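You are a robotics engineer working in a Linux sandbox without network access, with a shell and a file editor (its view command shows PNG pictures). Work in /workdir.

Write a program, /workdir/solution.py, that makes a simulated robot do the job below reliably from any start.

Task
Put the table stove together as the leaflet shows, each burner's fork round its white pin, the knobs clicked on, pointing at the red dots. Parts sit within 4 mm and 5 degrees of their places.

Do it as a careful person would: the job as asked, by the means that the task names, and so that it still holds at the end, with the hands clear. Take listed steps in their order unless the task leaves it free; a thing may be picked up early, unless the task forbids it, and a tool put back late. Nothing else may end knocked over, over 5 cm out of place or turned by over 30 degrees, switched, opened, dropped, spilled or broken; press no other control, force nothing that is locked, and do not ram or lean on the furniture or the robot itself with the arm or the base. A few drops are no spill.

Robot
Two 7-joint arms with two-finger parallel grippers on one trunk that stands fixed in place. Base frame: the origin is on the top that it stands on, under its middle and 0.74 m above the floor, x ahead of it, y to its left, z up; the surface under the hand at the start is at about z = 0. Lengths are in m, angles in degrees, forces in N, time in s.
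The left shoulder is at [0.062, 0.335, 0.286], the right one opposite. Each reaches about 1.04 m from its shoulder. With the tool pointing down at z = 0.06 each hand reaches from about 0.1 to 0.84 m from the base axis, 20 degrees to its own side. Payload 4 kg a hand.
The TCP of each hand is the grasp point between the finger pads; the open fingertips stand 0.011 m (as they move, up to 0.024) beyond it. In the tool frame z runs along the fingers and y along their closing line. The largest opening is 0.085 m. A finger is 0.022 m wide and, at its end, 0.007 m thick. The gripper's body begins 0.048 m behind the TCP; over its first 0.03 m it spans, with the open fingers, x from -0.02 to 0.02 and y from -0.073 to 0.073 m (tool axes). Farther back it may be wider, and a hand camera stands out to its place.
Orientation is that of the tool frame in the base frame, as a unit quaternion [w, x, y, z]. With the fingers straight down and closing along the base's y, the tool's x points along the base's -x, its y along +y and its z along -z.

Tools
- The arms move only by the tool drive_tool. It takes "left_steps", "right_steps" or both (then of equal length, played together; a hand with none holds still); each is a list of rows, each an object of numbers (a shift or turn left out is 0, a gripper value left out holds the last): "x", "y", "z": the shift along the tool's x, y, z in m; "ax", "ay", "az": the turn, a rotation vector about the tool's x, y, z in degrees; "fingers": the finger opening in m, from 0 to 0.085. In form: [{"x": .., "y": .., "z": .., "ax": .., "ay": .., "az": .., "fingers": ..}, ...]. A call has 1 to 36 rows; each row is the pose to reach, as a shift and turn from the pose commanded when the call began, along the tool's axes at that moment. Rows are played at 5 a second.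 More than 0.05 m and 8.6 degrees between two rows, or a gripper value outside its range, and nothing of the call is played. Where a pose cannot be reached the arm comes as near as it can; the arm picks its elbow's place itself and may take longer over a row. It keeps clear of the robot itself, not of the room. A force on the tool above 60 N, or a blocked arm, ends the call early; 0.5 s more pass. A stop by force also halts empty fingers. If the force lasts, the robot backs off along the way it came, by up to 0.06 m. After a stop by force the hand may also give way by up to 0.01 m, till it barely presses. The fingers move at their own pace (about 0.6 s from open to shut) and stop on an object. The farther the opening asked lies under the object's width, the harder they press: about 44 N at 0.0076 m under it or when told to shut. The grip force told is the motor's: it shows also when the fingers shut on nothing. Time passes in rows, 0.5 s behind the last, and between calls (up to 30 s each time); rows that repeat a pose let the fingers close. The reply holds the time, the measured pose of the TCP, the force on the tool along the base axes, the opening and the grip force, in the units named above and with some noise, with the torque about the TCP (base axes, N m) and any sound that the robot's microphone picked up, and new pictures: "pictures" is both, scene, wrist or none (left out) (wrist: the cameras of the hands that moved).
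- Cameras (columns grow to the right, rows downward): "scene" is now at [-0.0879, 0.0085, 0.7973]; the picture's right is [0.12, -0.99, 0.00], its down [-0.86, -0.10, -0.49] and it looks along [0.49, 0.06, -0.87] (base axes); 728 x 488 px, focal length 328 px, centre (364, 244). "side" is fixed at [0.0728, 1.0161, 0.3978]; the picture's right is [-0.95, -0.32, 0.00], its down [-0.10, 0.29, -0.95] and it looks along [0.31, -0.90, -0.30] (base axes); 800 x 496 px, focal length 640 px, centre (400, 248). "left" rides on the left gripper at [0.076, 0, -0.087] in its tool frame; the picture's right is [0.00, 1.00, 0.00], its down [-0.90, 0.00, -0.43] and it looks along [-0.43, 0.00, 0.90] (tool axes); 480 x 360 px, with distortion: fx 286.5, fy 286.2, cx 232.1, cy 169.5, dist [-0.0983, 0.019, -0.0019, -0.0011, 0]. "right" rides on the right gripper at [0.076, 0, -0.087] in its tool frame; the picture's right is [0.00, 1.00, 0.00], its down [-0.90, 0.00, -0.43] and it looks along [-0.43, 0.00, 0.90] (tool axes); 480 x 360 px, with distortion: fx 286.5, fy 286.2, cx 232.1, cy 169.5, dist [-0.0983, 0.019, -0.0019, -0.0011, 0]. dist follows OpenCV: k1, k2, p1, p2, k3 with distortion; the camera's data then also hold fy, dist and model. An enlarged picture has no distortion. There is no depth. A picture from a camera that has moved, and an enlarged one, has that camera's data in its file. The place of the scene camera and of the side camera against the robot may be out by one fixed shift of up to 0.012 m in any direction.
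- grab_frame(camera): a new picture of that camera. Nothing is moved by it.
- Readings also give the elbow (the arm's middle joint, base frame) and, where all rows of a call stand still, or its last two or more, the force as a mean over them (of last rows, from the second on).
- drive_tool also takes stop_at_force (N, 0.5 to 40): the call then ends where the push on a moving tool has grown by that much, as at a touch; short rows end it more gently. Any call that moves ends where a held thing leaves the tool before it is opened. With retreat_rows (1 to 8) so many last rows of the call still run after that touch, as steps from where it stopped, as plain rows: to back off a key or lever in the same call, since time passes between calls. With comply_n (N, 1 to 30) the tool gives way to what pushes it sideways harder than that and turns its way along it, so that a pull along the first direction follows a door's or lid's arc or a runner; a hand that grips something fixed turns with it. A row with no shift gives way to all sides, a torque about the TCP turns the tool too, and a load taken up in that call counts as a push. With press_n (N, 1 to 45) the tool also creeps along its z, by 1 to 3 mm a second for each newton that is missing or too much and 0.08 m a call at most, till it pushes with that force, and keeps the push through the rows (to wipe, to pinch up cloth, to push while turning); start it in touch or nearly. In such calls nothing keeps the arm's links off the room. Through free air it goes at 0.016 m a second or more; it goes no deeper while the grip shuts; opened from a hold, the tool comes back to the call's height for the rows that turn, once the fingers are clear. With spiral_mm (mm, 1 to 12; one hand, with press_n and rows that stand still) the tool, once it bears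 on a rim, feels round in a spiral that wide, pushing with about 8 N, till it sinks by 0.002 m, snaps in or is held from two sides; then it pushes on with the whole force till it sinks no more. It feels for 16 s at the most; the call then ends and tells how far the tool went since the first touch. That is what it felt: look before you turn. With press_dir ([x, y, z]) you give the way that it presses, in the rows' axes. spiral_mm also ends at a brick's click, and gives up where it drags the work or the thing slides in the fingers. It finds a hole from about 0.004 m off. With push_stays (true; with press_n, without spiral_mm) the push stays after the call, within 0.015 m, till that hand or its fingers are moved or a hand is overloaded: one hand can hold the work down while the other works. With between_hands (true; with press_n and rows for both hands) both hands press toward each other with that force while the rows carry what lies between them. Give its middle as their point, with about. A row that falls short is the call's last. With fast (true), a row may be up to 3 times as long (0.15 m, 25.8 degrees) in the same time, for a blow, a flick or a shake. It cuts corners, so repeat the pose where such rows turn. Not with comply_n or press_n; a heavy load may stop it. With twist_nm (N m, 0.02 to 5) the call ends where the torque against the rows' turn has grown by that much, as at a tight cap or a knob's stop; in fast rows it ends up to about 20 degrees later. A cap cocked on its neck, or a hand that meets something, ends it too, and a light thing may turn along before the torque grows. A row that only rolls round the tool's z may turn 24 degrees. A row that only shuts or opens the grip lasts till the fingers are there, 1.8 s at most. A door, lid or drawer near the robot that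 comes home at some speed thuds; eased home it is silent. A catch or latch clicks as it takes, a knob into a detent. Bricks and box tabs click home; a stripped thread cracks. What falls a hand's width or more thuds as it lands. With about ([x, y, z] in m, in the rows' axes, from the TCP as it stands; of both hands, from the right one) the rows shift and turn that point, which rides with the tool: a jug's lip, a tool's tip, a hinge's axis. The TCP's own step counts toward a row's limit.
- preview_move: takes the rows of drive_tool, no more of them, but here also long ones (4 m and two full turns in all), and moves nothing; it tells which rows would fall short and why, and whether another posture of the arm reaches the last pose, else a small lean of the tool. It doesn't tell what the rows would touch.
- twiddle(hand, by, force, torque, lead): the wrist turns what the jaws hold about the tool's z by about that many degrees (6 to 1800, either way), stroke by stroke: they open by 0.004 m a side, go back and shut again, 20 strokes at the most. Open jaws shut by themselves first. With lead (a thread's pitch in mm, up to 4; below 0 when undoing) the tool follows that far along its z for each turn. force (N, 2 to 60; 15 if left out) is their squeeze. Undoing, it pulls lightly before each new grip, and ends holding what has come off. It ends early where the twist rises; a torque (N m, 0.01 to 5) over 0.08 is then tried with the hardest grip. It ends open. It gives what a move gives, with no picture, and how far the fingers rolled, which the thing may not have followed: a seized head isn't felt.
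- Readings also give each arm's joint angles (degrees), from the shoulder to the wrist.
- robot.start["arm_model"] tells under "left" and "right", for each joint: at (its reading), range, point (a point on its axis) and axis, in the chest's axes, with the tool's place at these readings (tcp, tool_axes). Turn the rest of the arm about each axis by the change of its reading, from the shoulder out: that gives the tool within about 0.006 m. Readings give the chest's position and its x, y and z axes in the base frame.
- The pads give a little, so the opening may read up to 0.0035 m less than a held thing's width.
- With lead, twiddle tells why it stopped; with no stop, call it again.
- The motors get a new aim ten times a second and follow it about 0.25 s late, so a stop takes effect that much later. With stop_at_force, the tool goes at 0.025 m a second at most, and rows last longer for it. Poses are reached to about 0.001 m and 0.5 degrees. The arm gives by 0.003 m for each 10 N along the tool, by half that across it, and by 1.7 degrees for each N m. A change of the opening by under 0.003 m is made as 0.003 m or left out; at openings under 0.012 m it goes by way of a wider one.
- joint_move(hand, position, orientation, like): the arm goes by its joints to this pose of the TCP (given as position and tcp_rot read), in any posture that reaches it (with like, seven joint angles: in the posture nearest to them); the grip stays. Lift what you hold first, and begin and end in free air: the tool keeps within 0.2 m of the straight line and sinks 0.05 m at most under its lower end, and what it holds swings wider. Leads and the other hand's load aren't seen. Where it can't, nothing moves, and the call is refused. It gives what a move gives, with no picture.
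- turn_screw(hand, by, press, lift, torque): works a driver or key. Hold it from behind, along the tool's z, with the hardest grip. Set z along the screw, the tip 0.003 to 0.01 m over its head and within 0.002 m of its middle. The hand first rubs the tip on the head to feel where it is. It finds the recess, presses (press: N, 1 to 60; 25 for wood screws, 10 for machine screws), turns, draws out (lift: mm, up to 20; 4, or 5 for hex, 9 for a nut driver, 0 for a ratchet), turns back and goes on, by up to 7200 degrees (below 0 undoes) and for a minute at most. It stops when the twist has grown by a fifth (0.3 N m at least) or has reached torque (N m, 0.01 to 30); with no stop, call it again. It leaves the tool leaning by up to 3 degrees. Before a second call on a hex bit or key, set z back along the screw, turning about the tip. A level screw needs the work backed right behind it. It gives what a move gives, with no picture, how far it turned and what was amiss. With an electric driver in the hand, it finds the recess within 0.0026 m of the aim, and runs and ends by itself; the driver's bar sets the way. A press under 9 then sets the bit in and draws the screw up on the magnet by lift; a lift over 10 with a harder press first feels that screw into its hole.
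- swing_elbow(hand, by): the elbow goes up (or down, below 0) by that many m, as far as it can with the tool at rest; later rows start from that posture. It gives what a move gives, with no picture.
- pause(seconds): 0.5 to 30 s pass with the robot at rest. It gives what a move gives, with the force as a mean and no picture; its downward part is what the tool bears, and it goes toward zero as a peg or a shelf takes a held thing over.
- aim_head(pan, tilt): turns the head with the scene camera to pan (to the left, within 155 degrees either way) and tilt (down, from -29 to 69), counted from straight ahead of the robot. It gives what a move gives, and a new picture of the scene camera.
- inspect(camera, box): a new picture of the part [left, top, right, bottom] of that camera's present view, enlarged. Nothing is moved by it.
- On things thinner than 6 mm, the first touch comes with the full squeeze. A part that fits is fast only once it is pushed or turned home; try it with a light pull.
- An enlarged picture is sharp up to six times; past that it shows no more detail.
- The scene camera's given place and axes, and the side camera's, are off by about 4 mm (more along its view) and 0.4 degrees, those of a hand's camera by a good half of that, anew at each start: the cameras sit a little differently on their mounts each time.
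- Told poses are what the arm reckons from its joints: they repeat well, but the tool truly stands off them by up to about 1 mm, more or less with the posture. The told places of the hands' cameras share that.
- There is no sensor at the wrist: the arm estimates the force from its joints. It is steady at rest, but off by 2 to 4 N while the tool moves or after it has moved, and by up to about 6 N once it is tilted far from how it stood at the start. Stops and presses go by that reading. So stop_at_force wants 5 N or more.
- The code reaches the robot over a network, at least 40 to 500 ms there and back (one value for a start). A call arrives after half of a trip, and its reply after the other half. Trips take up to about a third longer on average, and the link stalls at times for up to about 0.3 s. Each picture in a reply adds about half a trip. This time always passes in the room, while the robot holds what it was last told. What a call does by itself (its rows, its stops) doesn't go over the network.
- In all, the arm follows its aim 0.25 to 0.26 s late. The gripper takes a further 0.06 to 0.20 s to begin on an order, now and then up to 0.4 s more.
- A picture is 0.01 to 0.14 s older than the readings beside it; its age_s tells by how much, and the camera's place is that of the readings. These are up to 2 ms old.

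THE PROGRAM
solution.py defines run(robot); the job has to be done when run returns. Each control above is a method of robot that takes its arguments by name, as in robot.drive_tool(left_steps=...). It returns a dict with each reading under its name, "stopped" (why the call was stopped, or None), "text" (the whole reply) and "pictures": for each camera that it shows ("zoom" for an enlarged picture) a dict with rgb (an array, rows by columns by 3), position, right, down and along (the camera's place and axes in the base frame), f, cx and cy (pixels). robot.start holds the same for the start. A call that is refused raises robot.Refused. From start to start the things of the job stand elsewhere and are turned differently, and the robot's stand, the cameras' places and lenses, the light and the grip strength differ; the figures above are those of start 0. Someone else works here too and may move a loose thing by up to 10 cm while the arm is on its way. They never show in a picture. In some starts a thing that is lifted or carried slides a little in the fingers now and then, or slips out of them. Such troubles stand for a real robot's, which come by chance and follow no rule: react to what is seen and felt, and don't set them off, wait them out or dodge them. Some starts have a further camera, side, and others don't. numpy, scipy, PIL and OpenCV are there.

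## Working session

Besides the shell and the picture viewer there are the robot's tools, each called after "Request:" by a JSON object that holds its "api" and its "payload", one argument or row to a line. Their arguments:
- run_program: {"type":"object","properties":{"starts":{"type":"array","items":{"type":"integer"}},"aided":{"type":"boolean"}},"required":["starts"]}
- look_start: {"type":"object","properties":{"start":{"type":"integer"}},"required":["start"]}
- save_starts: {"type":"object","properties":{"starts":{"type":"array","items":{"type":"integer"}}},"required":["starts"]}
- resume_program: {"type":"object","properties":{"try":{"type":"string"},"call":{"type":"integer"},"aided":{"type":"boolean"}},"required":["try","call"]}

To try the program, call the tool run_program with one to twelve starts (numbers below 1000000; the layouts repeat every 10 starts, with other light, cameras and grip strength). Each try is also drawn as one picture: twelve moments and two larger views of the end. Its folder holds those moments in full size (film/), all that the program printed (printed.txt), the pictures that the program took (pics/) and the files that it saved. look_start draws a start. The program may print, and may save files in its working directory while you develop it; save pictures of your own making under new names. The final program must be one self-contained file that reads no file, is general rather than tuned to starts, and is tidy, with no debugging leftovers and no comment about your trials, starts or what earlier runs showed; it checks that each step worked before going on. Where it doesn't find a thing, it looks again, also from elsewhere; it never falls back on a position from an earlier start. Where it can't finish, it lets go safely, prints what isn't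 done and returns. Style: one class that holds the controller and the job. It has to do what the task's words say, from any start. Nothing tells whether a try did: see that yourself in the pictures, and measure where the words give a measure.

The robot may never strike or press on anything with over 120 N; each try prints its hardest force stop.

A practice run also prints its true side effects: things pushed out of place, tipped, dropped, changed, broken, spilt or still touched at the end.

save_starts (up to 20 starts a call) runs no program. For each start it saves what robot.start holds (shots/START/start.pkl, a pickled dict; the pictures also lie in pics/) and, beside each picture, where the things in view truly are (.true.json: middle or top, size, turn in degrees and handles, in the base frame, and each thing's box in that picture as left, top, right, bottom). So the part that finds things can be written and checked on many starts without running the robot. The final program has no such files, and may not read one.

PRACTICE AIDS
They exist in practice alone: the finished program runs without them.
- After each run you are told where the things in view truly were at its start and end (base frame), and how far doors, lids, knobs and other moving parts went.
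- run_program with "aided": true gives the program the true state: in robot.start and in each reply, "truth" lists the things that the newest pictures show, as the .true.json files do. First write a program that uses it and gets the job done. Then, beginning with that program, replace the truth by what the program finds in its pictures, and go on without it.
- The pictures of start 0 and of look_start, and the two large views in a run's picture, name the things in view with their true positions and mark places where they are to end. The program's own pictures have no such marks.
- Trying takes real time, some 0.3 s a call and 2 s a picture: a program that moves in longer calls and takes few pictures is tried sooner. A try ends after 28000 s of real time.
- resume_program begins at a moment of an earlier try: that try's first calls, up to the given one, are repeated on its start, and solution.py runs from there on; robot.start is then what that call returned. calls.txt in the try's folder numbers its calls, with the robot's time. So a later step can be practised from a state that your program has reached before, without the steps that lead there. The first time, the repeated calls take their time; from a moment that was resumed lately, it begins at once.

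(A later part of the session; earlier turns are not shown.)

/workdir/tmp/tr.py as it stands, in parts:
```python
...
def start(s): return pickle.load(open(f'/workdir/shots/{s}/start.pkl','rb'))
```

View /workdir/runs/024_start1002/film.png

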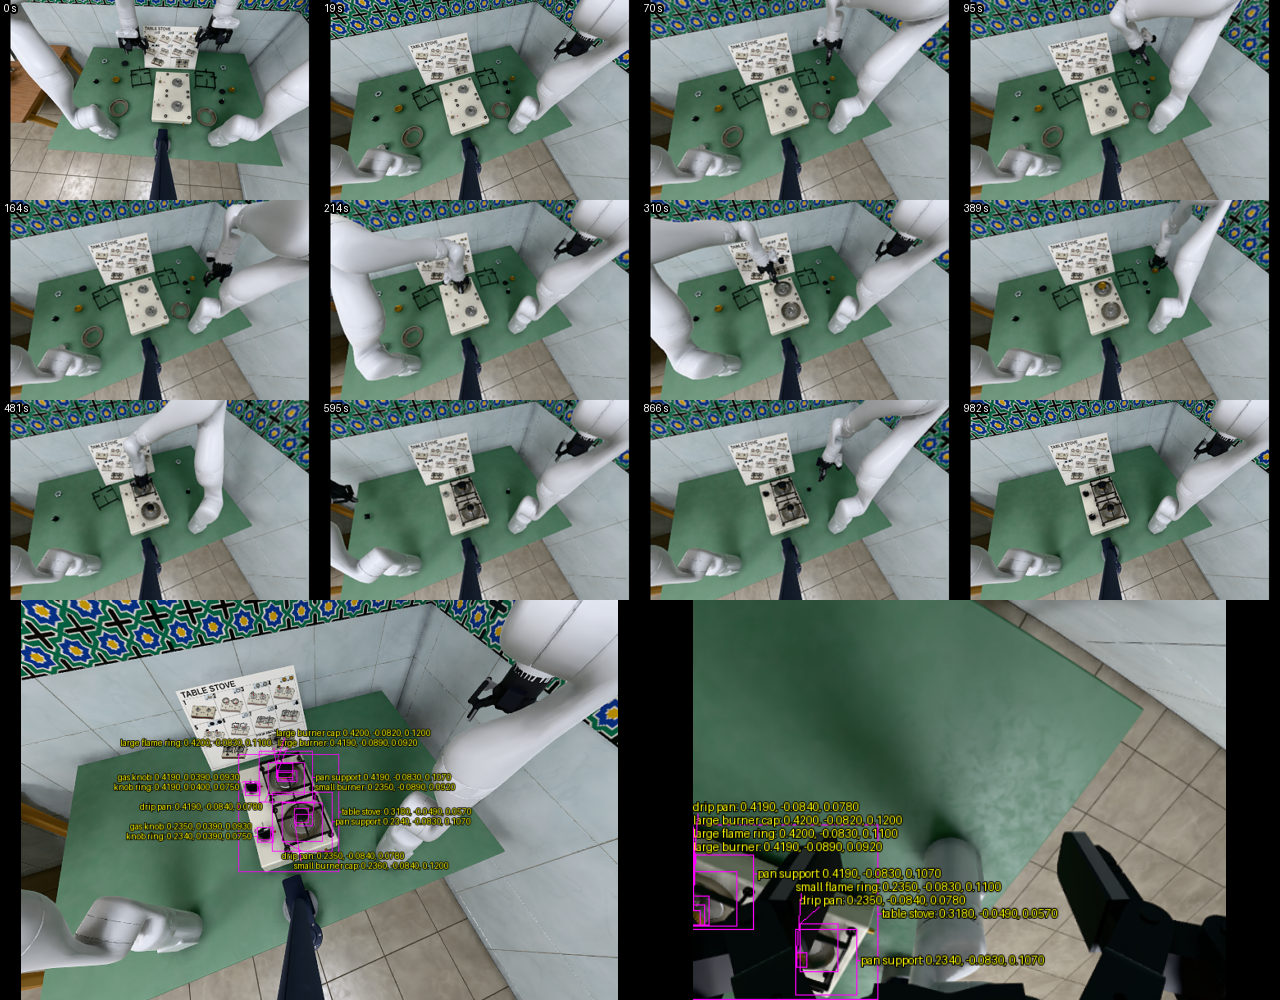

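```bash
cd /workdir; cat > tmp/m024.py <<'E'
import numpy as np
# stove | pan LB LF LC sup ring pan SB SF SC sup ring knob knob   (x y z yaw), copied from the "truly, at the end" lines
D={
1000:"329 -1 6|409 43 78 0,225 28 92 6,226 22 110 0,225 22 120 0,407 44 107 -83,239 -100 75 0,225 22 78 0,408 48 92 6,409 43 110 0,410 44 120 0,225 23 107 6,422 -79 75 0,422 -79 93 6,239 -100 93 7",
1001:"347 -265 -87|377 -163 78 0,382 -162 92 -87,377 -162 110 0,378 -162 120 0,386 -346 107 -87,263 -353 75 0,385 -345 78 0,390 -346 92 -88,386 -346 110 0,386 -346 120 0,377 -162 107 93,254 -168 75 0,263 -352 93 -88,254 -168 93 -87",
1002:"318 -49 -180|235 -84 78 0,419 -89 92 179,420 -83 110 0,420 -82 120 0,234 -83 107 -90,234 39 75 0,419 -84 78 0,235 -89 92 180,235 -83 110 0,236 -84 120 0,419 -83 107 -90,419 40 75 0,235 39 93 -180,419 39 93 180",
1003:"356 -260 -90|391 -160 78 0,397 -160 92 -90,392 -159 110 0,391 -158 120 0,391 -344 107 180,268 -160 75 0,391 -343 78 0,396 -343 92 -90,391 -343 110 0,391 -344 120 0,390 -159 107 0,269 -343 75 0,268 -343 93 -90,268 -159 93 -90",
1004:"334 36 -25|425 33 78 0,259 115 92 -26,257 110 110 0,257 109 120 0,425 33 107 155,206 -2 75 0,257 110 78 0,427 39 92 -25,425 34 110 0,425 34 120 0,257 110 107 -24,373 -78 75 0,206 -2 93 -25,373 -78 93 -25",
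1005:"302 43 175|400 -1 78 0,400 -7 92 173,401 -2 110 0,401 -2 120 0,218 15 107 175,411 121 75 0,216 15 78 0,216 10 92 175,217 15 110 0,217 16 120 0,401 -1 107 -5,228 138 75 0,227 138 93 175,411 121 93 175",
1006:"316 -276 -93|356 -177 78 0,362 -177 92 -94,357 -176 110 0,356 -176 120 0,347 -361 107 87,233 -171 75 0,346 -360 78 0,353 -361 92 -93,347 -361 110 0,347 -361 120 0,356 -176 107 -3,224 -355 75 0,224 -355 93 -93,233 -171 93 -93",
1007:"254 -296 93|215 -214 78 0,218 -399 92 93,224 -399 110 0,225 -399 120 0,224 -397 107 -178,347 -392 75 0,224 -398 78 0,210 -215 92 92,215 -215 110 0,216 -215 120 0,215 -215 107 -177,339 -209 75 0,347 -393 93 92,339 -209 93 92",
1008:"353 -69 -89|387 33 78 0,394 33 92 -90,388 32 110 0,388 32 120 0,389 -151 107 -89,266 -153 75 0,389 -151 78 0,394 -151 92 -89,389 -151 110 0,390 -151 120 0,387 33 107 -90,265 32 75 0,266 -152 93 -90,264 32 93 -90",
1009:"295 -242 -90|329 -142 78 0,335 -142 92 -90,330 -142 110 0,330 -141 120 0,331 -325 107 -180,207 -326 75 0,330 -325 78 0,335 -325 92 -92,330 -325 110 0,331 -326 120 0,330 -141 107 -180,206 -142 75 0,207 -325 93 -90,207 -141 93 -90"}
N='pan LB LF LC sup ring pan SB SF SC sup ring knob knob'.split()
S=dict(pan=(0,78,0),LB=(5.5,92,1),SB=(5.5,92,1),LF=(0,110,0),SF=(0,110,0),LC=(0,120,0),SC=(0,120,0),sup=(0,107,4),ring=(-123,75,0),knob=(-123,93,1))
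for s,t in D.items():
    a,b=t.split('|'); x,y,w=map(float,a.split()); c,sn=np.cos(np.radians(w)),np.sin(np.radians(w)); R=np.array([[c,-sn],[sn,c]])
    o=np.array([x,y])-R@(8.5,-35); E=[];A=[];used=set()
    for n,p in zip(N,b.split(',')):
        px,py,pz,pw=map(float,p.split()); l=R.T@((px,py)-o); st=-92 if n[0]=='L' else 92 if n[0]=='S' else 92*np.sign(l[0]); used.add((n,st))
        sy,sz,f=S[n]; E.append(np.linalg.norm([l[0]-st,l[1]-sy,pz-sz]))
        if f: A.append(abs((pw-w+180/f)%(360/f)-180/f))
    print(s,len(used),'seats filled; worst offset %.1f mm (%s); worst turn %.0f deg'%(max(E),N[int(np.argmax(E))],max(A)))
E
python3 tmp/m024.py
python3 - <<'E'
import re,glob
for d in sorted(glob.glob('/workdir/runs/024_*')):
    L=[l.split() for l in open(d+'/calls.txt')]
    s=''.join({'joint_move':'j','inspect':'i','drive_tool':'d','aim_head':'a','swing_elbow':'e'}[l[3]] for l in L)
    first=s.index('d'); out=[]
    for m in re.finditer(r'(?:[jed]+iiii)+',s):
        if m.end()>first: out.append((m.start()+m[0].index('iiii')+1,L[m.start()+m[0].index('iiii')][1],m[0].count('iiii')))
    print(d[-4:],len(s),out)
E
ls runs/024_start1002/pics | head -8; grep -rn -i "snap" /workdir/runs/022_start110/log.txt | head -3 | cut -c1-220
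```

```text
1000 14 seats filled; worst offset 2.2 mm (SC); worst turn 1 deg
1001 14 seats filled; worst offset 2.0 mm (pan); worst turn 1 deg
1002 14 seats filled; worst offset 2.5 mm (LC); worst turn 1 deg
1003 14 seats filled; worst offset 1.5 mm (LC); worst turn 0 deg
1004 14 seats filled; worst offset 1.7 mm (SF); worst turn 1 deg
1005 14 seats filled; worst offset 2.4 mm (LF); worst turn 2 deg
1006 14 seats filled; worst offset 1.7 mm (LF); worst turn 1 deg
1007 14 seats filled; worst offset 1.8 mm (ring); worst turn 1 deg
1008 14 seats filled; worst offset 2.7 mm (ring); worst turn 1 deg
1009 14 seats filled; worst offset 1.1 mm (pan); worst turn 2 deg
1000 448 [(418, '897.3', 6)]
1001 401 [(129, '257.8', 6), (372, '651.6', 6)]
1002 491 [(328, '596.0', 6), (405, '801.0', 6), (461, '939.7', 6)]
1003 379 [(350, '589.5', 6)]
1004 420 [(390, '761.9', 6)]
1005 373 [(343, '628.0', 6)]
1006 360 [(331, '588.6', 6)]
1007 410 [(181, '404.2', 6), (381, '790.9', 6)]
1008 376 [(329, '645.2', 9)]
1009 419 [(387, '767.9', 6)]
000_left.json
000_left.png
000_right.json
000_right.png
000_scene.json
000_scene.png
000_side.json
000_side.png
614:1173 c383      !! drive_tool ['heard: snap']
696:1235 c426      !! drive_tool ['heard: snap']
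```

```bash
cd /workdir; python3 - <<'E'
import glob,re,cv2,numpy as np
rows=[]
for st,call in ((1001,129),(1002,328),(1002,405),(1007,181)):
    d=f'/workdir/runs/024_start{st}'
    L=[l.split() for l in open(d+'/calls.txt')]
    print(st,' '.join(f'{l[0]}{l[3][0]}' for l in L[call-18:call+1]))
    P=sorted(glob.glob(d+'/pics/*zoom*.png'))
    ins=[int(l[0]) for l in L if l[3]=='inspect']
    print(len(P),len(ins),P[0][-20:])
    if len(P)!=len(ins): continue
    k=ins.index(call); after=[i for i in range(k+24,k+28)]
    ims=[cv2.resize(cv2.imread(P[i]),(320,240)) for i in (k-2,k-1)]
    t=[cv2.resize(cv2.imread(P[k+12+j]),(160,120)) for j in range(4)]
    ims.append(np.hstack([np.vstack(t[:2]),np.vstack(t[2:])]))
    ims.append(cv2.resize(cv2.imread(P[k+24]),(320,240)))
    r=np.hstack(ims); cv2.putText(r,f'{st} c{call}',(5,20),0,.7,(0,255,255),2); rows.append(r)
if rows: cv2.imwrite('/workdir/tmp/episodes024.png',np.vstack(rows))
E
```

```text
1001 112d 113d 114i 115d 116j 117j 118i 119d 120i 121d 122d 123d 124i 125d 126d 127j 128d 129i 130i
154 154 01/pics/008_zoom.png
1002 311d 312d 313i 314d 315j 316i 317d 318i 319d 320d 321d 322i 323d 324j 325d 326j 327d 328i 329i
201 201 02/pics/007_zoom.png
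1002 388d 389d 390i 391d 392j 393j 394j 395j 396i 397d 398d 399d 400d 401d 402j 403j 404d 405i 406i
201 201 02/pics/007_zoom.png
1007 164d 165d 166d 167d 168i 169d 170j 171i 172d 173i 174d 175d 176d 177d 178d 179j 180d 181i 182i
160 160 07/pics/008_zoom.png
```

View /workdir/tmp/episodes024.png

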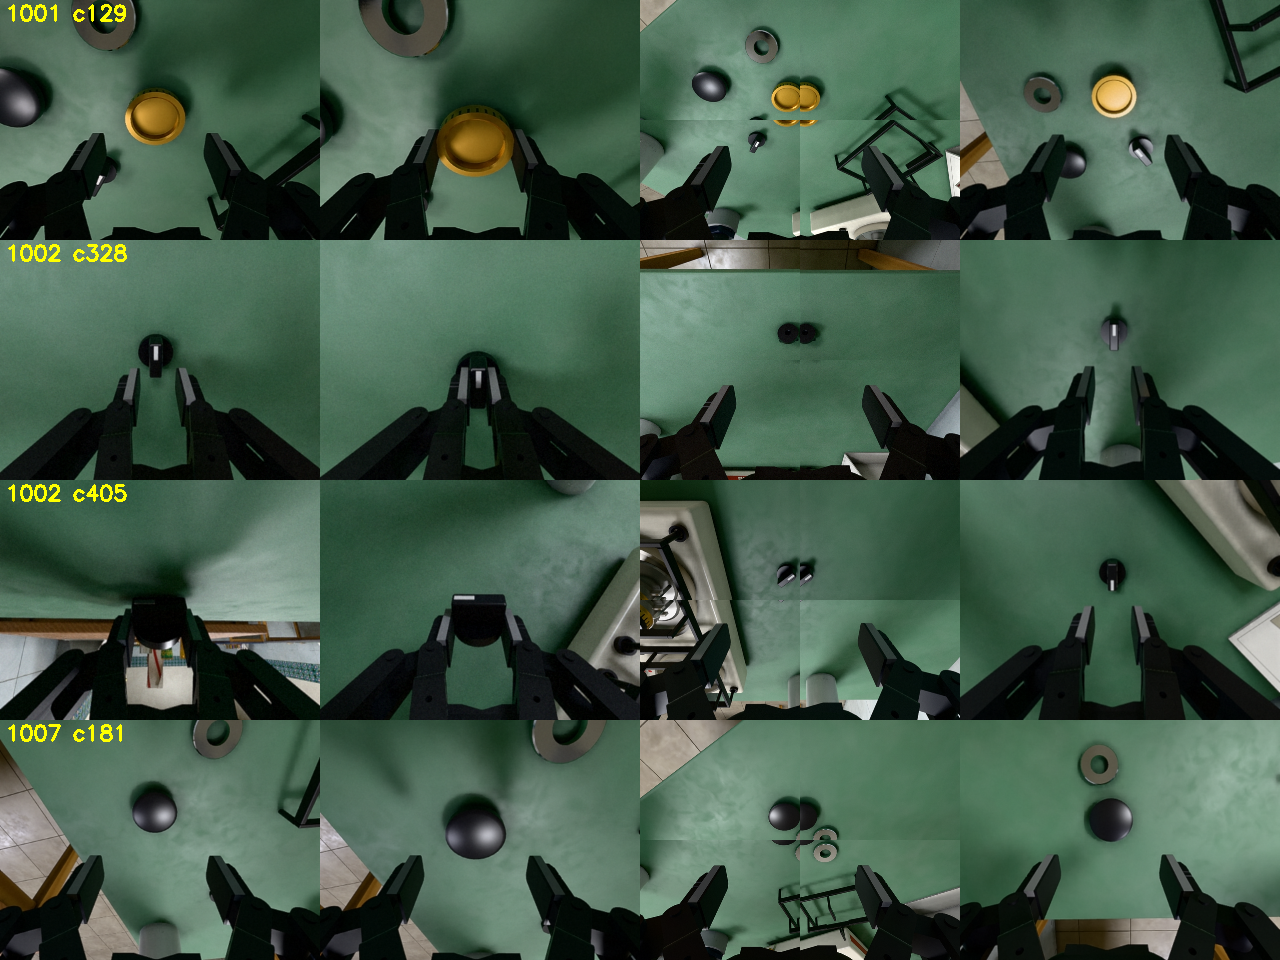

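```bash
cd /workdir; cp solution.py old/final_024.py; md5sum solution.py runs/024_start1007/solution.py; cat > solution.py <<'E'
def run(robot):
    print(robot.start['text'][:1500])
    for t in robot.start.get('truth') or []:
        if 'cap' in t['name']: print(t)
    for hand in ('left', 'right'):
        r = robot.inspect(camera=hand, box=[0, 0, 480, 360])
        for t in r.get('truth') or []:
            if 'cap' in t['name']: print(hand, t)
E
sed -n 168,182p runs/024_start1007/calls.txt
```

```text
ef76fb146f8f9b36235209a6564bc964  solution.py
ef76fb146f8f9b36235209a6564bc964  runs/024_start1007/solution.py
168 383.7 s inspect
169 385.6 s drive_tool
170 390.4 s joint_move
171 390.8 s inspect
172 392.7 s drive_tool
173 393.0 s inspect
174 394.4 s drive_tool
175 396.1 s drive_tool
176 397.8 s drive_tool
177 399.4 s drive_tool
178 401.2 s drive_tool
179 402.7 s joint_move
180 403.9 s drive_tool
181 404.2 s inspect
182 404.7 s inspect
```

Request:
{"api": "resume_program", "payload": {
  "try": "024_start1007",
  "call": 176,
  "aided": true
}}

```text
start 1007: the program ran to its end; ended at 399 s after 2 calls; force stops 0; side effects: none; picture: runs/025_start1007/film.png
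truly, at the start (base frame, m): table stove middle [0.254, -0.296, 0.057], turned 93.0 degrees; drip pan middle [0.188, 0.041, 0.008], turned 40.0 degrees; large burner middle [0.095, 0.185, 0.016], turned -67.0 degrees; large flame ring middle [0.606, 0.115, 0.01], turned -8.0 degrees; large burner cap middle [0.371, 0.261, 0.008], turned 150.0 degrees; pan support middle [0.387, 0.021, 0.037], turned -100.0 degrees; knob ring middle [0.439, 0.18, 0.005], turned 170.0 degrees; drip pan middle [0.062, -0.603, 0.008], turned 160.0 degrees; small burner middle [0.261, -0.739, 0.016], turned 18.0 degrees; small flame ring middle [0.257, -0.593, 0.01], turned -34.0 degrees; small burner cap middle [0.476, -0.789, 0.008], turned 114.0 degrees; pan support middle [0.416, -0.618, 0.037], turned 173.0 degrees; knob ring middle [0.454, -0.879, 0.005], turned -129.0 degrees; gas knob middle [0.175, 0.189, 0.014], turned 111.0 degrees; gas knob middle [0.269, -0.844, 0.014], turned 165.0 degrees; leaflet middle [0.634, -0.305, 0.133], turned -88.0 degrees
truly, at the end (base frame, m): table stove middle [0.254, -0.296, 0.057], turned 93.0 degrees; drip pan middle [0.215, -0.214, 0.078], turned 88.0 degrees; large burner middle [0.218, -0.399, 0.092], turned 93.0 degrees; large flame ring middle [0.223, -0.398, 0.11], turned 54.0 degrees; large burner cap middle [0.425, 0.249, 0.008], turned 156.0 degrees; pan support middle [0.387, 0.021, 0.037], turned -100.0 degrees; knob ring middle [0.439, 0.18, 0.005], turned 170.0 degrees; drip pan middle [0.224, -0.398, 0.078], turned 176.0 degrees; small burner middle [0.21, -0.215, 0.092], turned 92.0 degrees; small flame ring middle [0.215, -0.215, 0.11], turned 13.0 degrees; small burner cap middle [0.476, -0.789, 0.008], turned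 114.0 degrees; pan support middle [0.416, -0.618, 0.037], turned 173.0 degrees; knob ring middle [0.454, -0.879, 0.005], turned -129.0 degrees; gas knob middle [0.175, 0.189, 0.014], turned 111.0 degrees; gas knob middle [0.269, -0.844, 0.014], turned 165.0 degrees
t: 397.8
left_position: [0.1896, 0.5741, 0.3677]
left_tcp_rot: [-0.002, 0.857, 0.516, 0.0]
left_contact_force: [1.9, -1.6, -0.9]
left_mean force: [1.89, -1.55, -0.87]
left_moment: [0.29, 0.28, 0.09]
left_grip_width: 0.0853
left_grip_force: 0.2
left_joint angles: [-55.1, -5.3, 6.1, 100.3, 0.8, 84.8, -0.9]
left_elbow: [0.034, 0.302, 0.705]
right_position: [0.371, 0.2611, 0.0288]
right_tcp_rot: [-0.009, 0.989, -0.128, -0.068]
right_contact_force: [-0.2, 1.3, 0.5]
right_mean force: [-0.22, 1.29, 0.54]
right_moment: [-0.12, 0.2, 0.08]
right_grip_width: 0.0
right_grip_force: 26.8
right_joint angles: [58.6, 66.8, 0.0, 45.0, -8.1, 70.7, -70.6]
right_elbow: [0.2659, -0.0032, 0.452]
right joints allow a turn about the tool's z of: [120.0, -270.0]
chest position: [0.0001, 0.0001, 0.2858]
chest axes: [[1.0, 0.0, 0.0], [0.0, 1.0, 0.0], [0.0, 0.0, 1.0]]
head pan, tilt: [-20.1, 60.0]
{'name': 'large burner cap', 'centre': [0.425, 0.249, 0.008], 'size': [0.056, 0.056, 0.016], 'yaw': 156.0, 'tilt': 0, 'foot_top_z': [0.0, 0.016]}
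{'name': 'small burner cap', 'centre': [0.476, -0.789, 0.008], 'size': [0.044, 0.044, 0.016], 'yaw': 114.0, 'tilt': 0, 'foot_top_z': [0.0, 0.016]}
left {'name': 'large burner cap', 'centre': [0.425, 0.249, 0.008], 'size': [0.056, 0.056, 0.016], 'yaw': 156.0, 'tilt': 0, 'foot_top_z': [0.0, 0.016]}
left {'name': 'small burner cap', 'centre': [0.476, -0.789, 0.008], 'size': [0.044, 0.044, 0.016], 'yaw': 114.0, 'tilt': 0, 'foot_top_z': [0.0, 0.016]}
right {'name': 'large burner cap', 'centre': [0.425, 0.249, 0.008], 'size': [0.056, 0.056, 0.016], 'yaw': 156.0, 'tilt': 0, 'foot_top_z': [0.0, 0.016]}
right {'name': 'small burner cap', 'centre': [0.476, -0.789, 0.008], 'size': [0.044, 0.044, 0.016], 'yaw': 114.0, 'tilt': 0, 'foot_top_z': [0.0, 0.016]}
```

```bash
cd /workdir; cp old/final_024.py solution.py; md5sum solution.py
```

```text
ef76fb146f8f9b36235209a6564bc964  solution.py
```

Request:
{"api": "run_program", "payload": {
  "starts": [20410,31721,47932,58243,66554,72865,83176,94487,105798,216109]
}}

```text
start 20410: the program ran to its end; ended at 821 s after 411 calls; force stops 0; side effects: none; picture: runs/026_start20410/film.png
truly, at the start (base frame, m): table stove middle [0.329, -0.001, 0.057], turned 6.0 degrees; drip pan middle [0.231, 0.308, 0.008], turned -85.0 degrees; large burner middle [0.277, 0.467, 0.016], turned 70.0 degrees; large flame ring middle [0.225, 0.195, 0.01], turned 0.0 degrees; large burner cap middle [0.653, 0.468, 0.008], turned 35.0 degrees; pan support middle [0.458, 0.378, 0.037], turned -94.0 degrees; knob ring middle [0.406, 0.2, 0.005], turned -119.0 degrees; drip pan middle [0.281, -0.242, 0.008], turned -83.0 degrees; small burner middle [0.316, -0.397, 0.016], turned 77.0 degrees; small flame ring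 middle [0.164, -0.405, 0.01], turned -90.0 degrees; small burner cap middle [0.574, -0.46, 0.008], turned -75.0 degrees; pan support middle [0.582, -0.304, 0.037], turned 3.0 degrees; knob ring middle [0.402, -0.315, 0.005], turned -83.0 degrees; gas knob middle [0.195, 0.47, 0.014], turned -130.0 degrees; gas knob middle [0.39, -0.452, 0.014], turned 48.0 degrees; leaflet middle [0.685, 0.049, 0.133], turned -92.0 degrees
truly, at the end (base frame, m): table stove middle [0.329, -0.001, 0.057], turned 6.0 degrees; drip pan middle [0.408, 0.043, 0.078], turned 146.0 degrees; large burner middle [0.224, 0.028, 0.092], turned 5.0 degrees; large flame ring middle [0.225, 0.022, 0.11], turned -10.0 degrees; large burner cap middle [0.225, 0.021, 0.12], turned -49.0 degrees; pan support middle [0.408, 0.043, 0.107], turned -83.0 degrees; knob ring middle [0.239, -0.1, 0.075], turned 127.0 degrees; drip pan middle [0.224, 0.022, 0.078], turned -121.0 degrees; small burner middle [0.408, 0.048, 0.092], turned 6.0 degrees; small flame ring middle [0.408, 0.042, 0.11], turned -174.0 degrees; small burner cap middle [0.408, 0.043, 0.12], turned -8.0 degrees; pan support middle [0.225, 0.022, 0.107], turned 6.0 degrees; knob ring middle [0.422, -0.08, 0.075], turned -77.0 degrees; gas knob middle [0.421, -0.079, 0.093], turned 6.0 degrees; gas knob middle [0.239, -0.1, 0.093], turned 7.0 degrees
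The stove is put together.

start 31721: the program ran to its end; ended at 656 s after 369 calls; force stops 0; side effects: none; picture: runs/026_start31721/film.png
truly, at the start (base frame, m): table stove middle [0.347, -0.265, 0.057], turned -87.0 degrees; drip pan middle [0.286, 0.056, 0.008], turned -81.0 degrees; large burner middle [0.187, 0.191, 0.016], turned 63.0 degrees; large flame ring middle [0.382, 0.254, 0.01], turned 45.0 degrees; large burner cap middle [0.278, 0.335, 0.008], turned -89.0 degrees; pan support middle [0.478, 0.077, 0.037], turned 26.0 degrees; knob ring middle [0.39, 0.345, 0.005], turned 83.0 degrees; drip pan middle [0.167, -0.585, 0.008], turned -12.0 degrees; small burner middle [0.3, -0.595, 0.016], turned -174.0 degrees; small flame ring middle [0.217, -0.72, 0.01], turned -168.0 degrees; small burner cap middle [0.465, -0.793, 0.008], turned -72.0 degrees; pan support middle [0.502, -0.597, 0.037], turned -26.0 degrees; knob ring middle [0.646, -0.699, 0.005], turned 90.0 degrees; gas knob middle [0.292, 0.222, 0.014], turned -59.0 degrees; gas knob middle [0.314, -0.74, 0.014], turned 25.0 degrees; leaflet middle [0.704, -0.205, 0.133], turned -88.0 degrees
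truly, at the end (base frame, m): table stove middle [0.347, -0.265, 0.057], turned -87.0 degrees; drip pan middle [0.385, -0.346, 0.078], turned 13.0 degrees; large burner middle [0.382, -0.161, 0.092], turned -88.0 degrees; large flame ring middle [0.377, -0.162, 0.11], turned 18.0 degrees; large burner cap middle [0.378, -0.162, 0.12], turned -150.0 degrees; pan support middle [0.386, -0.346, 0.107], turned -87.0 degrees; knob ring middle [0.263, -0.352, 0.075], turned 100.0 degrees; drip pan middle [0.376, -0.163, 0.078], turned -146.0 degrees; small burner middle [0.391, -0.345, 0.092], turned -90.0 degrees; small flame ring middle [0.386, -0.346, 0.11], turned -93.0 degrees; small burner cap middle [0.386, -0.345, 0.12], turned -24.0 degrees; pan support middle [0.376, -0.162, 0.107], turned 93.0 degrees; knob ring middle [0.254, -0.169, 0.075], turned 147.0 degrees; gas knob middle [0.263, -0.352, 0.093], turned -87.0 degrees; gas knob middle [0.254, -0.168, 0.093], turned -87.0 degrees
The stove is put together.

start 47932: the program ran to its end; ended at 736 s after 391 calls; force stops 0; side effects: none; picture: runs/026_start47932/film.png
truly, at the start (base frame, m): table stove middle [0.318, -0.049, 0.057], turned -180.0 degrees; drip pan middle [0.223, 0.314, 0.008], turned -25.0 degrees; large burner middle [0.206, 0.486, 0.016], turned -155.0 degrees; large flame ring middle [0.459, 0.39, 0.01], turned 69.0 degrees; large burner cap middle [0.635, 0.355, 0.008], turned 147.0 degrees; pan support middle [0.484, 0.194, 0.037], turned 103.0 degrees; knob ring middle [0.65, 0.537, 0.005], turned 147.0 degrees; drip pan middle [0.197, -0.288, 0.008], turned 86.0 degrees; small burner middle [0.126, -0.439, 0.016], turned 160.0 degrees;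 small flame ring middle [0.424, -0.498, 0.01], turned 118.0 degrees; small burner cap middle [0.405, -0.427, 0.008], turned 90.0 degrees; pan support middle [0.494, -0.301, 0.037], turned -93.0 degrees; knob ring middle [0.646, -0.475, 0.005], turned -76.0 degrees; gas knob middle [0.436, 0.545, 0.014], turned 32.0 degrees; gas knob middle [0.322, -0.412, 0.014], turned -111.0 degrees; leaflet middle [0.705, -0.027, 0.133], turned -89.0 degrees
truly, at the end (base frame, m): table stove middle [0.318, -0.049, 0.057], turned -180.0 degrees; drip pan middle [0.235, -0.084, 0.078], turned 6.0 degrees; large burner middle [0.419, -0.089, 0.092], turned 177.0 degrees; large flame ring middle [0.42, -0.083, 0.11], turned 4.0 degrees; large burner cap middle [0.42, -0.082, 0.12], turned 98.0 degrees; pan support middle [0.235, -0.083, 0.107], turned -90.0 degrees; knob ring middle [0.235, 0.039, 0.075], turned 73.0 degrees; drip pan middle [0.419, -0.084, 0.078], turned -139.0 degrees; small burner middle [0.235, -0.09, 0.092], turned 179.0 degrees; small flame ring middle [0.236, -0.084, 0.11], turned -152.0 degrees; small burner cap middle [0.237, -0.084, 0.12], turned 180.0 degrees; pan support middle [0.42, -0.084, 0.107], turned -90.0 degrees; knob ring middle [0.419, 0.039, 0.075], turned -2.0 degrees; gas knob middle [0.419, 0.039, 0.093], turned -180.0 degrees; gas knob middle [0.235, 0.039, 0.093], turned -180.0 degrees
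The stove is put together.

start 58243: the program ran to its end; ended at 1058 s after 579 calls; force stops 0; side effects: none; picture: runs/026_start58243/film.png
truly, at the start (base frame, m): table stove middle [0.356, -0.26, 0.057], turned -90.0 degrees; drip pan middle [0.198, 0.03, 0.008], turned -97.0 degrees; large burner middle [0.218, 0.158, 0.016], turned -158.0 degrees; large flame ring middle [0.415, 0.345, 0.01], turned 133.0 degrees; large burner cap middle [0.17, 0.302, 0.008], turned 100.0 degrees; pan support middle [0.501, 0.041, 0.037], turned -10.0 degrees; knob ring middle [0.35, 0.053, 0.005], turned -147.0 degrees; drip pan middle [0.29, -0.55, 0.008], turned -90.0 degrees; small burner middle [0.102, -0.595, 0.016], turned 159.0 degrees; small flame ring middle [0.16, -0.391, 0.01], turned 150.0 degrees; small burner cap middle [0.358, -0.777, 0.008], turned 149.0 degrees; pan support middle [0.452, -0.555, 0.037], turned -92.0 degrees; knob ring middle [0.509, -0.716, 0.005], turned 92.0 degrees; gas knob middle [0.305, 0.334, 0.014], turned -93.0 degrees; gas knob middle [0.226, -0.72, 0.014], turned -6.0 degrees; leaflet middle [0.706, -0.351, 0.133], turned -90.0 degrees
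truly, at the end (base frame, m): table stove middle [0.356, -0.26, 0.057], turned -90.0 degrees; drip pan middle [0.392, -0.159, 0.078], turned -156.0 degrees; large burner middle [0.397, -0.159, 0.092], turned -90.0 degrees; large flame ring middle [0.391, -0.158, 0.11], turned 87.0 degrees; large burner cap middle [0.391, -0.158, 0.12], turned 130.0 degrees; pan support middle [0.392, -0.344, 0.107], turned -180.0 degrees; knob ring middle [0.268, -0.159, 0.075], turned -162.0 degrees; drip pan middle [0.392, -0.342, 0.078], turned -46.0 degrees; small burner middle [0.396, -0.342, 0.092], turned -90.0 degrees; small flame ring middle [0.391, -0.342, 0.11], turned 105.0 degrees; small burner cap middle [0.391, -0.343, 0.12], turned -150.0 degrees; pan support middle [0.39, -0.158, 0.107], turned 0.0 degrees; knob ring middle [0.268, -0.343, 0.075], turned 151.0 degrees; gas knob middle [0.268, -0.343, 0.093], turned -91.0 degrees; gas knob middle [0.268, -0.159, 0.093], turned -89.0 degrees
The stove is put together.

start 66554: the program ran to its end; ended at 1152 s after 521 calls; force stops 0; side effects: none; picture: runs/026_start66554/film.png
truly, at the start (base frame, m): table stove middle [0.334, 0.036, 0.057], turned -25.0 degrees; drip pan middle [0.262, 0.338, 0.008], turned -100.0 degrees; large burner middle [0.146, 0.478, 0.016], turned 36.0 degrees; large flame ring middle [0.57, 0.563, 0.01], turned 7.0 degrees; large burner cap middle [0.292, 0.479, 0.008], turned 160.0 degrees; pan support middle [0.475, 0.363, 0.037], turned -76.0 degrees; knob ring middle [0.441, 0.638, 0.005], turned 5.0 degrees; drip pan middle [0.216, -0.259, 0.008], turned -88.0 degrees; small burner middle [0.25, -0.398, 0.016], turned -56.0 degrees; small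 flame ring middle [0.552, -0.502, 0.01], turned -7.0 degrees; small burner cap middle [0.623, -0.319, 0.008], turned 44.0 degrees; pan support middle [0.466, -0.31, 0.037], turned 0.0 degrees; knob ring middle [0.614, -0.419, 0.005], turned 31.0 degrees; gas knob middle [0.206, 0.565, 0.014], turned 77.0 degrees; gas knob middle [0.182, -0.499, 0.014], turned 135.0 degrees; leaflet middle [0.683, -0.008, 0.133], turned -89.0 degrees
truly, at the end (base frame, m): table stove middle [0.334, 0.036, 0.057], turned -25.0 degrees; drip pan middle [0.257, 0.11, 0.078], turned -80.0 degrees; large burner middle [0.259, 0.115, 0.092], turned -25.0 degrees; large flame ring middle [0.257, 0.109, 0.11], turned -93.0 degrees; large burner cap middle [0.257, 0.109, 0.12], turned 75.0 degrees; pan support middle [0.425, 0.033, 0.107], turned -115.0 degrees; knob ring middle [0.205, -0.002, 0.075], turned -114.0 degrees; drip pan middle [0.424, 0.034, 0.078], turned 20.0 degrees; small burner middle [0.428, 0.039, 0.092], turned -25.0 degrees; small flame ring middle [0.425, 0.034, 0.11], turned 58.0 degrees; small burner cap middle [0.425, 0.034, 0.12], turned 94.0 degrees; pan support middle [0.257, 0.111, 0.107], turned -25.0 degrees; knob ring middle [0.373, -0.079, 0.075], turned 21.0 degrees; gas knob middle [0.206, -0.002, 0.093], turned -25.0 degrees; gas knob middle [0.373, -0.078, 0.093], turned -24.0 degrees
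The stove is put together.

start 72865: the program ran to its end; ended at 1529 s after 633 calls; force stops 0; side effects: none; picture: runs/026_start72865/film.png
truly, at the start (base frame, m): table stove middle [0.302, 0.043, 0.057], turned 175.0 degrees; drip pan middle [0.211, 0.324, 0.008], turned 6.0 degrees; large burner middle [0.114, 0.523, 0.016], turned -135.0 degrees; large flame ring middle [0.366, 0.504, 0.01], turned -104.0 degrees; large burner cap middle [0.645, 0.424, 0.008], turned 118.0 degrees; pan support middle [0.465, 0.337, 0.037], turned -102.0 degrees; knob ring middle [0.587, 0.605, 0.005], turned -151.0 degrees; drip pan middle [0.291, -0.232, 0.008], turned -149.0 degrees; small burner middle [0.202, -0.371, 0.016], turned -56.0 degrees; small flame ring middle [0.376, -0.385, 0.01], turned 135.0 degrees; small burner cap middle [0.481, -0.461, 0.008], turned 150.0 degrees; pan support middle [0.527, -0.287, 0.037], turned -68.0 degrees; knob ring middle [0.205, -0.462, 0.005], turned 15.0 degrees; gas knob middle [0.248, 0.527, 0.014], turned -101.0 degrees; gas knob middle [0.33, -0.477, 0.014], turned 33.0 degrees; leaflet middle [0.677, 0.083, 0.133], turned -93.0 degrees
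truly, at the end (base frame, m): table stove middle [0.302, 0.043, 0.057], turned 175.0 degrees; drip pan middle [0.401, -0.001, 0.078], turned -151.0 degrees; large burner middle [0.399, -0.006, 0.092], turned 175.0 degrees; large flame ring middle [0.401, -0.001, 0.11], turned 92.0 degrees; large burner cap middle [0.401, -0.001, 0.12], turned 118.0 degrees; pan support middle [0.218, 0.015, 0.107], turned 175.0 degrees; knob ring middle [0.41, 0.122, 0.075], turned 114.0 degrees; drip pan middle [0.217, 0.015, 0.078], turned 132.0 degrees; small burner middle [0.215, 0.01, 0.092], turned 175.0 degrees; small flame ring middle [0.216, 0.015, 0.11], turned -141.0 degrees; small burner cap middle [0.217, 0.015, 0.12], turned -125.0 degrees; pan support middle [0.401, -0.001, 0.107], turned -5.0 degrees; knob ring middle [0.228, 0.137, 0.075], turned 100.0 degrees; gas knob middle [0.227, 0.138, 0.093], turned 175.0 degrees; gas knob middle [0.411, 0.121, 0.093], turned 175.0 degrees
The stove is put together.

start 83176: the program ran to its end; ended at 778 s after 370 calls; force stops 0; side effects: none; picture: runs/026_start83176/film.png
truly, at the start (base frame, m): table stove middle [0.316, -0.276, 0.057], turned -93.0 degrees; drip pan middle [0.2, 0.034, 0.008], turned 62.0 degrees; large burner middle [0.039, 0.126, 0.016], turned 150.0 degrees; large flame ring middle [0.057, -0.115, 0.01], turned 131.0 degrees; large burner cap middle [0.286, 0.276, 0.008], turned 107.0 degrees; pan support middle [0.592, 0.15, 0.037], turned -122.0 degrees; knob ring middle [0.339, 0.179, 0.005], turned -54.0 degrees; drip pan middle [0.249, -0.571, 0.008], turned -84.0 degrees; small burner middle [0.13, -0.701, 0.016], turned 174.0 degrees; small flame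 ring middle [0.366, -0.836, 0.01], turned 153.0 degrees; small burner cap middle [0.229, -0.825, 0.008], turned -75.0 degrees; pan support middle [0.533, -0.645, 0.037], turned -170.0 degrees; knob ring middle [0.564, -0.793, 0.005], turned -116.0 degrees; gas knob middle [0.155, 0.204, 0.014], turned -14.0 degrees; gas knob middle [0.247, -0.72, 0.014], turned 95.0 degrees; leaflet middle [0.606, -0.272, 0.133], turned -91.0 degrees
truly, at the end (base frame, m): table stove middle [0.316, -0.276, 0.057], turned -93.0 degrees; drip pan middle [0.355, -0.177, 0.078], turned -14.0 degrees; large burner middle [0.361, -0.177, 0.092], turned -93.0 degrees; large flame ring middle [0.356, -0.176, 0.11], turned 177.0 degrees; large burner cap middle [0.356, -0.177, 0.12], turned 60.0 degrees; pan support middle [0.348, -0.36, 0.107], turned 87.0 degrees; knob ring middle [0.233, -0.172, 0.075], turned 48.0 degrees; drip pan middle [0.347, -0.36, 0.078], turned -40.0 degrees; small burner middle [0.351, -0.361, 0.092], turned -93.0 degrees; small flame ring middle [0.346, -0.36, 0.11], turned -150.0 degrees; small burner cap middle [0.347, -0.361, 0.12], turned -2.0 degrees; pan support middle [0.356, -0.177, 0.107], turned -3.0 degrees; knob ring middle [0.223, -0.355, 0.075], turned 151.0 degrees; gas knob middle [0.224, -0.355, 0.093], turned -93.0 degrees; gas knob middle [0.233, -0.171, 0.093], turned -93.0 degrees
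The stove is put together.

start 94487: the program ran to its end; ended at 2450 s after 919 calls; force stops 0; side effects: none; picture: runs/026_start94487/film.png
truly, at the start (base frame, m): table stove middle [0.254, -0.296, 0.057], turned 93.0 degrees; drip pan middle [0.188, 0.041, 0.008], turned 40.0 degrees; large burner middle [0.095, 0.186, 0.016], turned -67.0 degrees; large flame ring middle [0.606, 0.115, 0.01], turned -8.0 degrees; large burner cap middle [0.371, 0.261, 0.008], turned 150.0 degrees; pan support middle [0.387, 0.021, 0.037], turned -100.0 degrees; knob ring middle [0.439, 0.18, 0.005], turned 170.0 degrees; drip pan middle [0.063, -0.603, 0.008], turned 160.0 degrees; small burner middle [0.261, -0.739, 0.016], turned 18.0 degrees; small flame ring middle [0.257, -0.593, 0.01], turned -34.0 degrees; small burner cap middle [0.476, -0.789, 0.008], turned 114.0 degrees; pan support middle [0.416, -0.618, 0.037], turned 173.0 degrees; knob ring middle [0.454, -0.879, 0.005], turned -129.0 degrees; gas knob middle [0.175, 0.189, 0.014], turned 111.0 degrees; gas knob middle [0.27, -0.844, 0.014], turned 165.0 degrees; leaflet middle [0.634, -0.305, 0.133], turned -88.0 degrees
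truly, at the end (base frame, m): table stove middle [0.254, -0.296, 0.057], turned 93.0 degrees; drip pan middle [0.217, -0.215, 0.078], turned 90.0 degrees; large burner middle [0.218, -0.399, 0.092], turned 93.0 degrees; large flame ring middle [0.224, -0.399, 0.11], turned -114.0 degrees; large burner cap middle [0.224, -0.398, 0.12], turned 152.0 degrees; pan support middle [0.224, -0.399, 0.107], turned -177.0 degrees; knob ring middle [0.348, -0.393, 0.075], turned 113.0 degrees; drip pan middle [0.224, -0.399, 0.078], turned 156.0 degrees; small burner middle [0.21, -0.215, 0.092], turned 93.0 degrees; small flame ring middle [0.216, -0.214, 0.11], turned -134.0 degrees; small burner cap middle [0.216, -0.214, 0.12], turned 117.0 degrees; pan support middle [0.216, -0.215, 0.107], turned -177.0 degrees; knob ring middle [0.339, -0.209, 0.075], turned -52.0 degrees; gas knob middle [0.339, -0.209, 0.093], turned 93.0 degrees; gas knob middle [0.347, -0.393, 0.093], turned 92.0 degrees
The stove is put together.

start 105798: the program ran to its end; ended at 715 s after 379 calls; force stops 0; side effects: none; picture: runs/026_start105798/film.png
truly, at the start (base frame, m): table stove middle [0.353, -0.068, 0.057], turned -89.0 degrees; drip pan middle [0.096, 0.172, 0.008], turned -169.0 degrees; large burner middle [0.173, 0.441, 0.016], turned 64.0 degrees; large flame ring middle [0.383, 0.536, 0.01], turned -87.0 degrees; large burner cap middle [0.468, 0.421, 0.008], turned -88.0 degrees; pan support middle [0.486, 0.277, 0.037], turned 84.0 degrees; knob ring middle [0.283, 0.349, 0.005], turned -26.0 degrees; drip pan middle [0.384, -0.368, 0.008], turned -78.0 degrees; small burner middle [0.135, -0.516, 0.016], turned 83.0 degrees;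 small flame ring middle [0.181, -0.379, 0.01], turned 9.0 degrees; small burner cap middle [0.392, -0.571, 0.008], turned -180.0 degrees; pan support middle [0.608, -0.381, 0.037], turned 145.0 degrees; knob ring middle [0.525, -0.604, 0.005], turned 173.0 degrees; gas knob middle [0.258, 0.427, 0.014], turned -10.0 degrees; gas knob middle [0.24, -0.549, 0.014], turned -137.0 degrees; leaflet middle [0.71, -0.005, 0.133], turned -89.0 degrees
truly, at the end (base frame, m): table stove middle [0.353, -0.068, 0.057], turned -89.0 degrees; drip pan middle [0.389, -0.151, 0.078], turned -79.0 degrees; large burner middle [0.393, 0.033, 0.092], turned -89.0 degrees; large flame ring middle [0.388, 0.032, 0.11], turned -153.0 degrees; large burner cap middle [0.389, 0.032, 0.12], turned -134.0 degrees; pan support middle [0.39, -0.151, 0.107], turned -89.0 degrees; knob ring middle [0.266, -0.153, 0.075], turned -131.0 degrees; drip pan middle [0.388, 0.032, 0.078], turned 39.0 degrees; small burner middle [0.394, -0.151, 0.092], turned -89.0 degrees; small flame ring middle [0.389, -0.151, 0.11], turned -65.0 degrees; small burner cap middle [0.39, -0.151, 0.12], turned -119.0 degrees; pan support middle [0.388, 0.033, 0.107], turned -90.0 degrees; knob ring middle [0.264, 0.031, 0.075], turned -127.0 degrees; gas knob middle [0.266, -0.152, 0.093], turned -90.0 degrees; gas knob middle [0.264, 0.032, 0.093], turned -89.0 degrees
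The stove is put together.

start 216109: the program ran to its end; ended at 1168 s after 486 calls; force stops 0; side effects: none; picture: runs/026_start216109/film.png
truly, at the start (base frame, m): table stove middle [0.295, -0.242, 0.057], turned -90.0 degrees; drip pan middle [0.193, 0.072, 0.008], turned -55.0 degrees; large burner middle [0.027, 0.202, 0.016], turned 157.0 degrees; large flame ring middle [0.25, 0.226, 0.01], turned 165.0 degrees; large burner cap middle [0.529, 0.095, 0.008], turned 76.0 degrees; pan support middle [0.379, 0.09, 0.037], turned 2.0 degrees; knob ring middle [0.389, 0.282, 0.005], turned 149.0 degrees; drip pan middle [0.044, -0.505, 0.008], turned 85.0 degrees; small burner middle [0.02, -0.727, 0.016], turned 14.0 degrees; small flame ring middle [0.446, -0.673, 0.01], turned 9.0 degrees; small burner cap middle [0.262, -0.697, 0.008], turned 146.0 degrees; pan support middle [0.351, -0.536, 0.037], turned -90.0 degrees; knob ring middle [0.497, -0.516, 0.005], turned 13.0 degrees; gas knob middle [0.22, 0.374, 0.014], turned 162.0 degrees; gas knob middle [0.116, -0.826, 0.014], turned 148.0 degrees; leaflet middle [0.583, -0.232, 0.133], turned -91.0 degrees
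truly, at the end (base frame, m): table stove middle [0.295, -0.242, 0.057], turned -90.0 degrees; drip pan middle [0.329, -0.142, 0.078], turned -106.0 degrees; large burner middle [0.335, -0.142, 0.092], turned -90.0 degrees; large flame ring middle [0.329, -0.142, 0.11], turned 120.0 degrees; large burner cap middle [0.329, -0.143, 0.12], turned 63.0 degrees; pan support middle [0.33, -0.325, 0.107], turned 180.0 degrees; knob ring middle [0.207, -0.325, 0.075], turned 134.0 degrees; drip pan middle [0.329, -0.324, 0.078], turned 74.0 degrees; small burner middle [0.335, -0.326, 0.092], turned -90.0 degrees; small flame ring middle [0.33, -0.325, 0.11], turned 32.0 degrees; small burner cap middle [0.33, -0.326, 0.12], turned -154.0 degrees; pan support middle [0.33, -0.142, 0.107], turned -180.0 degrees; knob ring middle [0.206, -0.142, 0.075], turned -166.0 degrees; gas knob middle [0.207, -0.325, 0.093], turned -90.0 degrees; gas knob middle [0.207, -0.141, 0.093], turned -90.0 degrees
The stove is put together.
```

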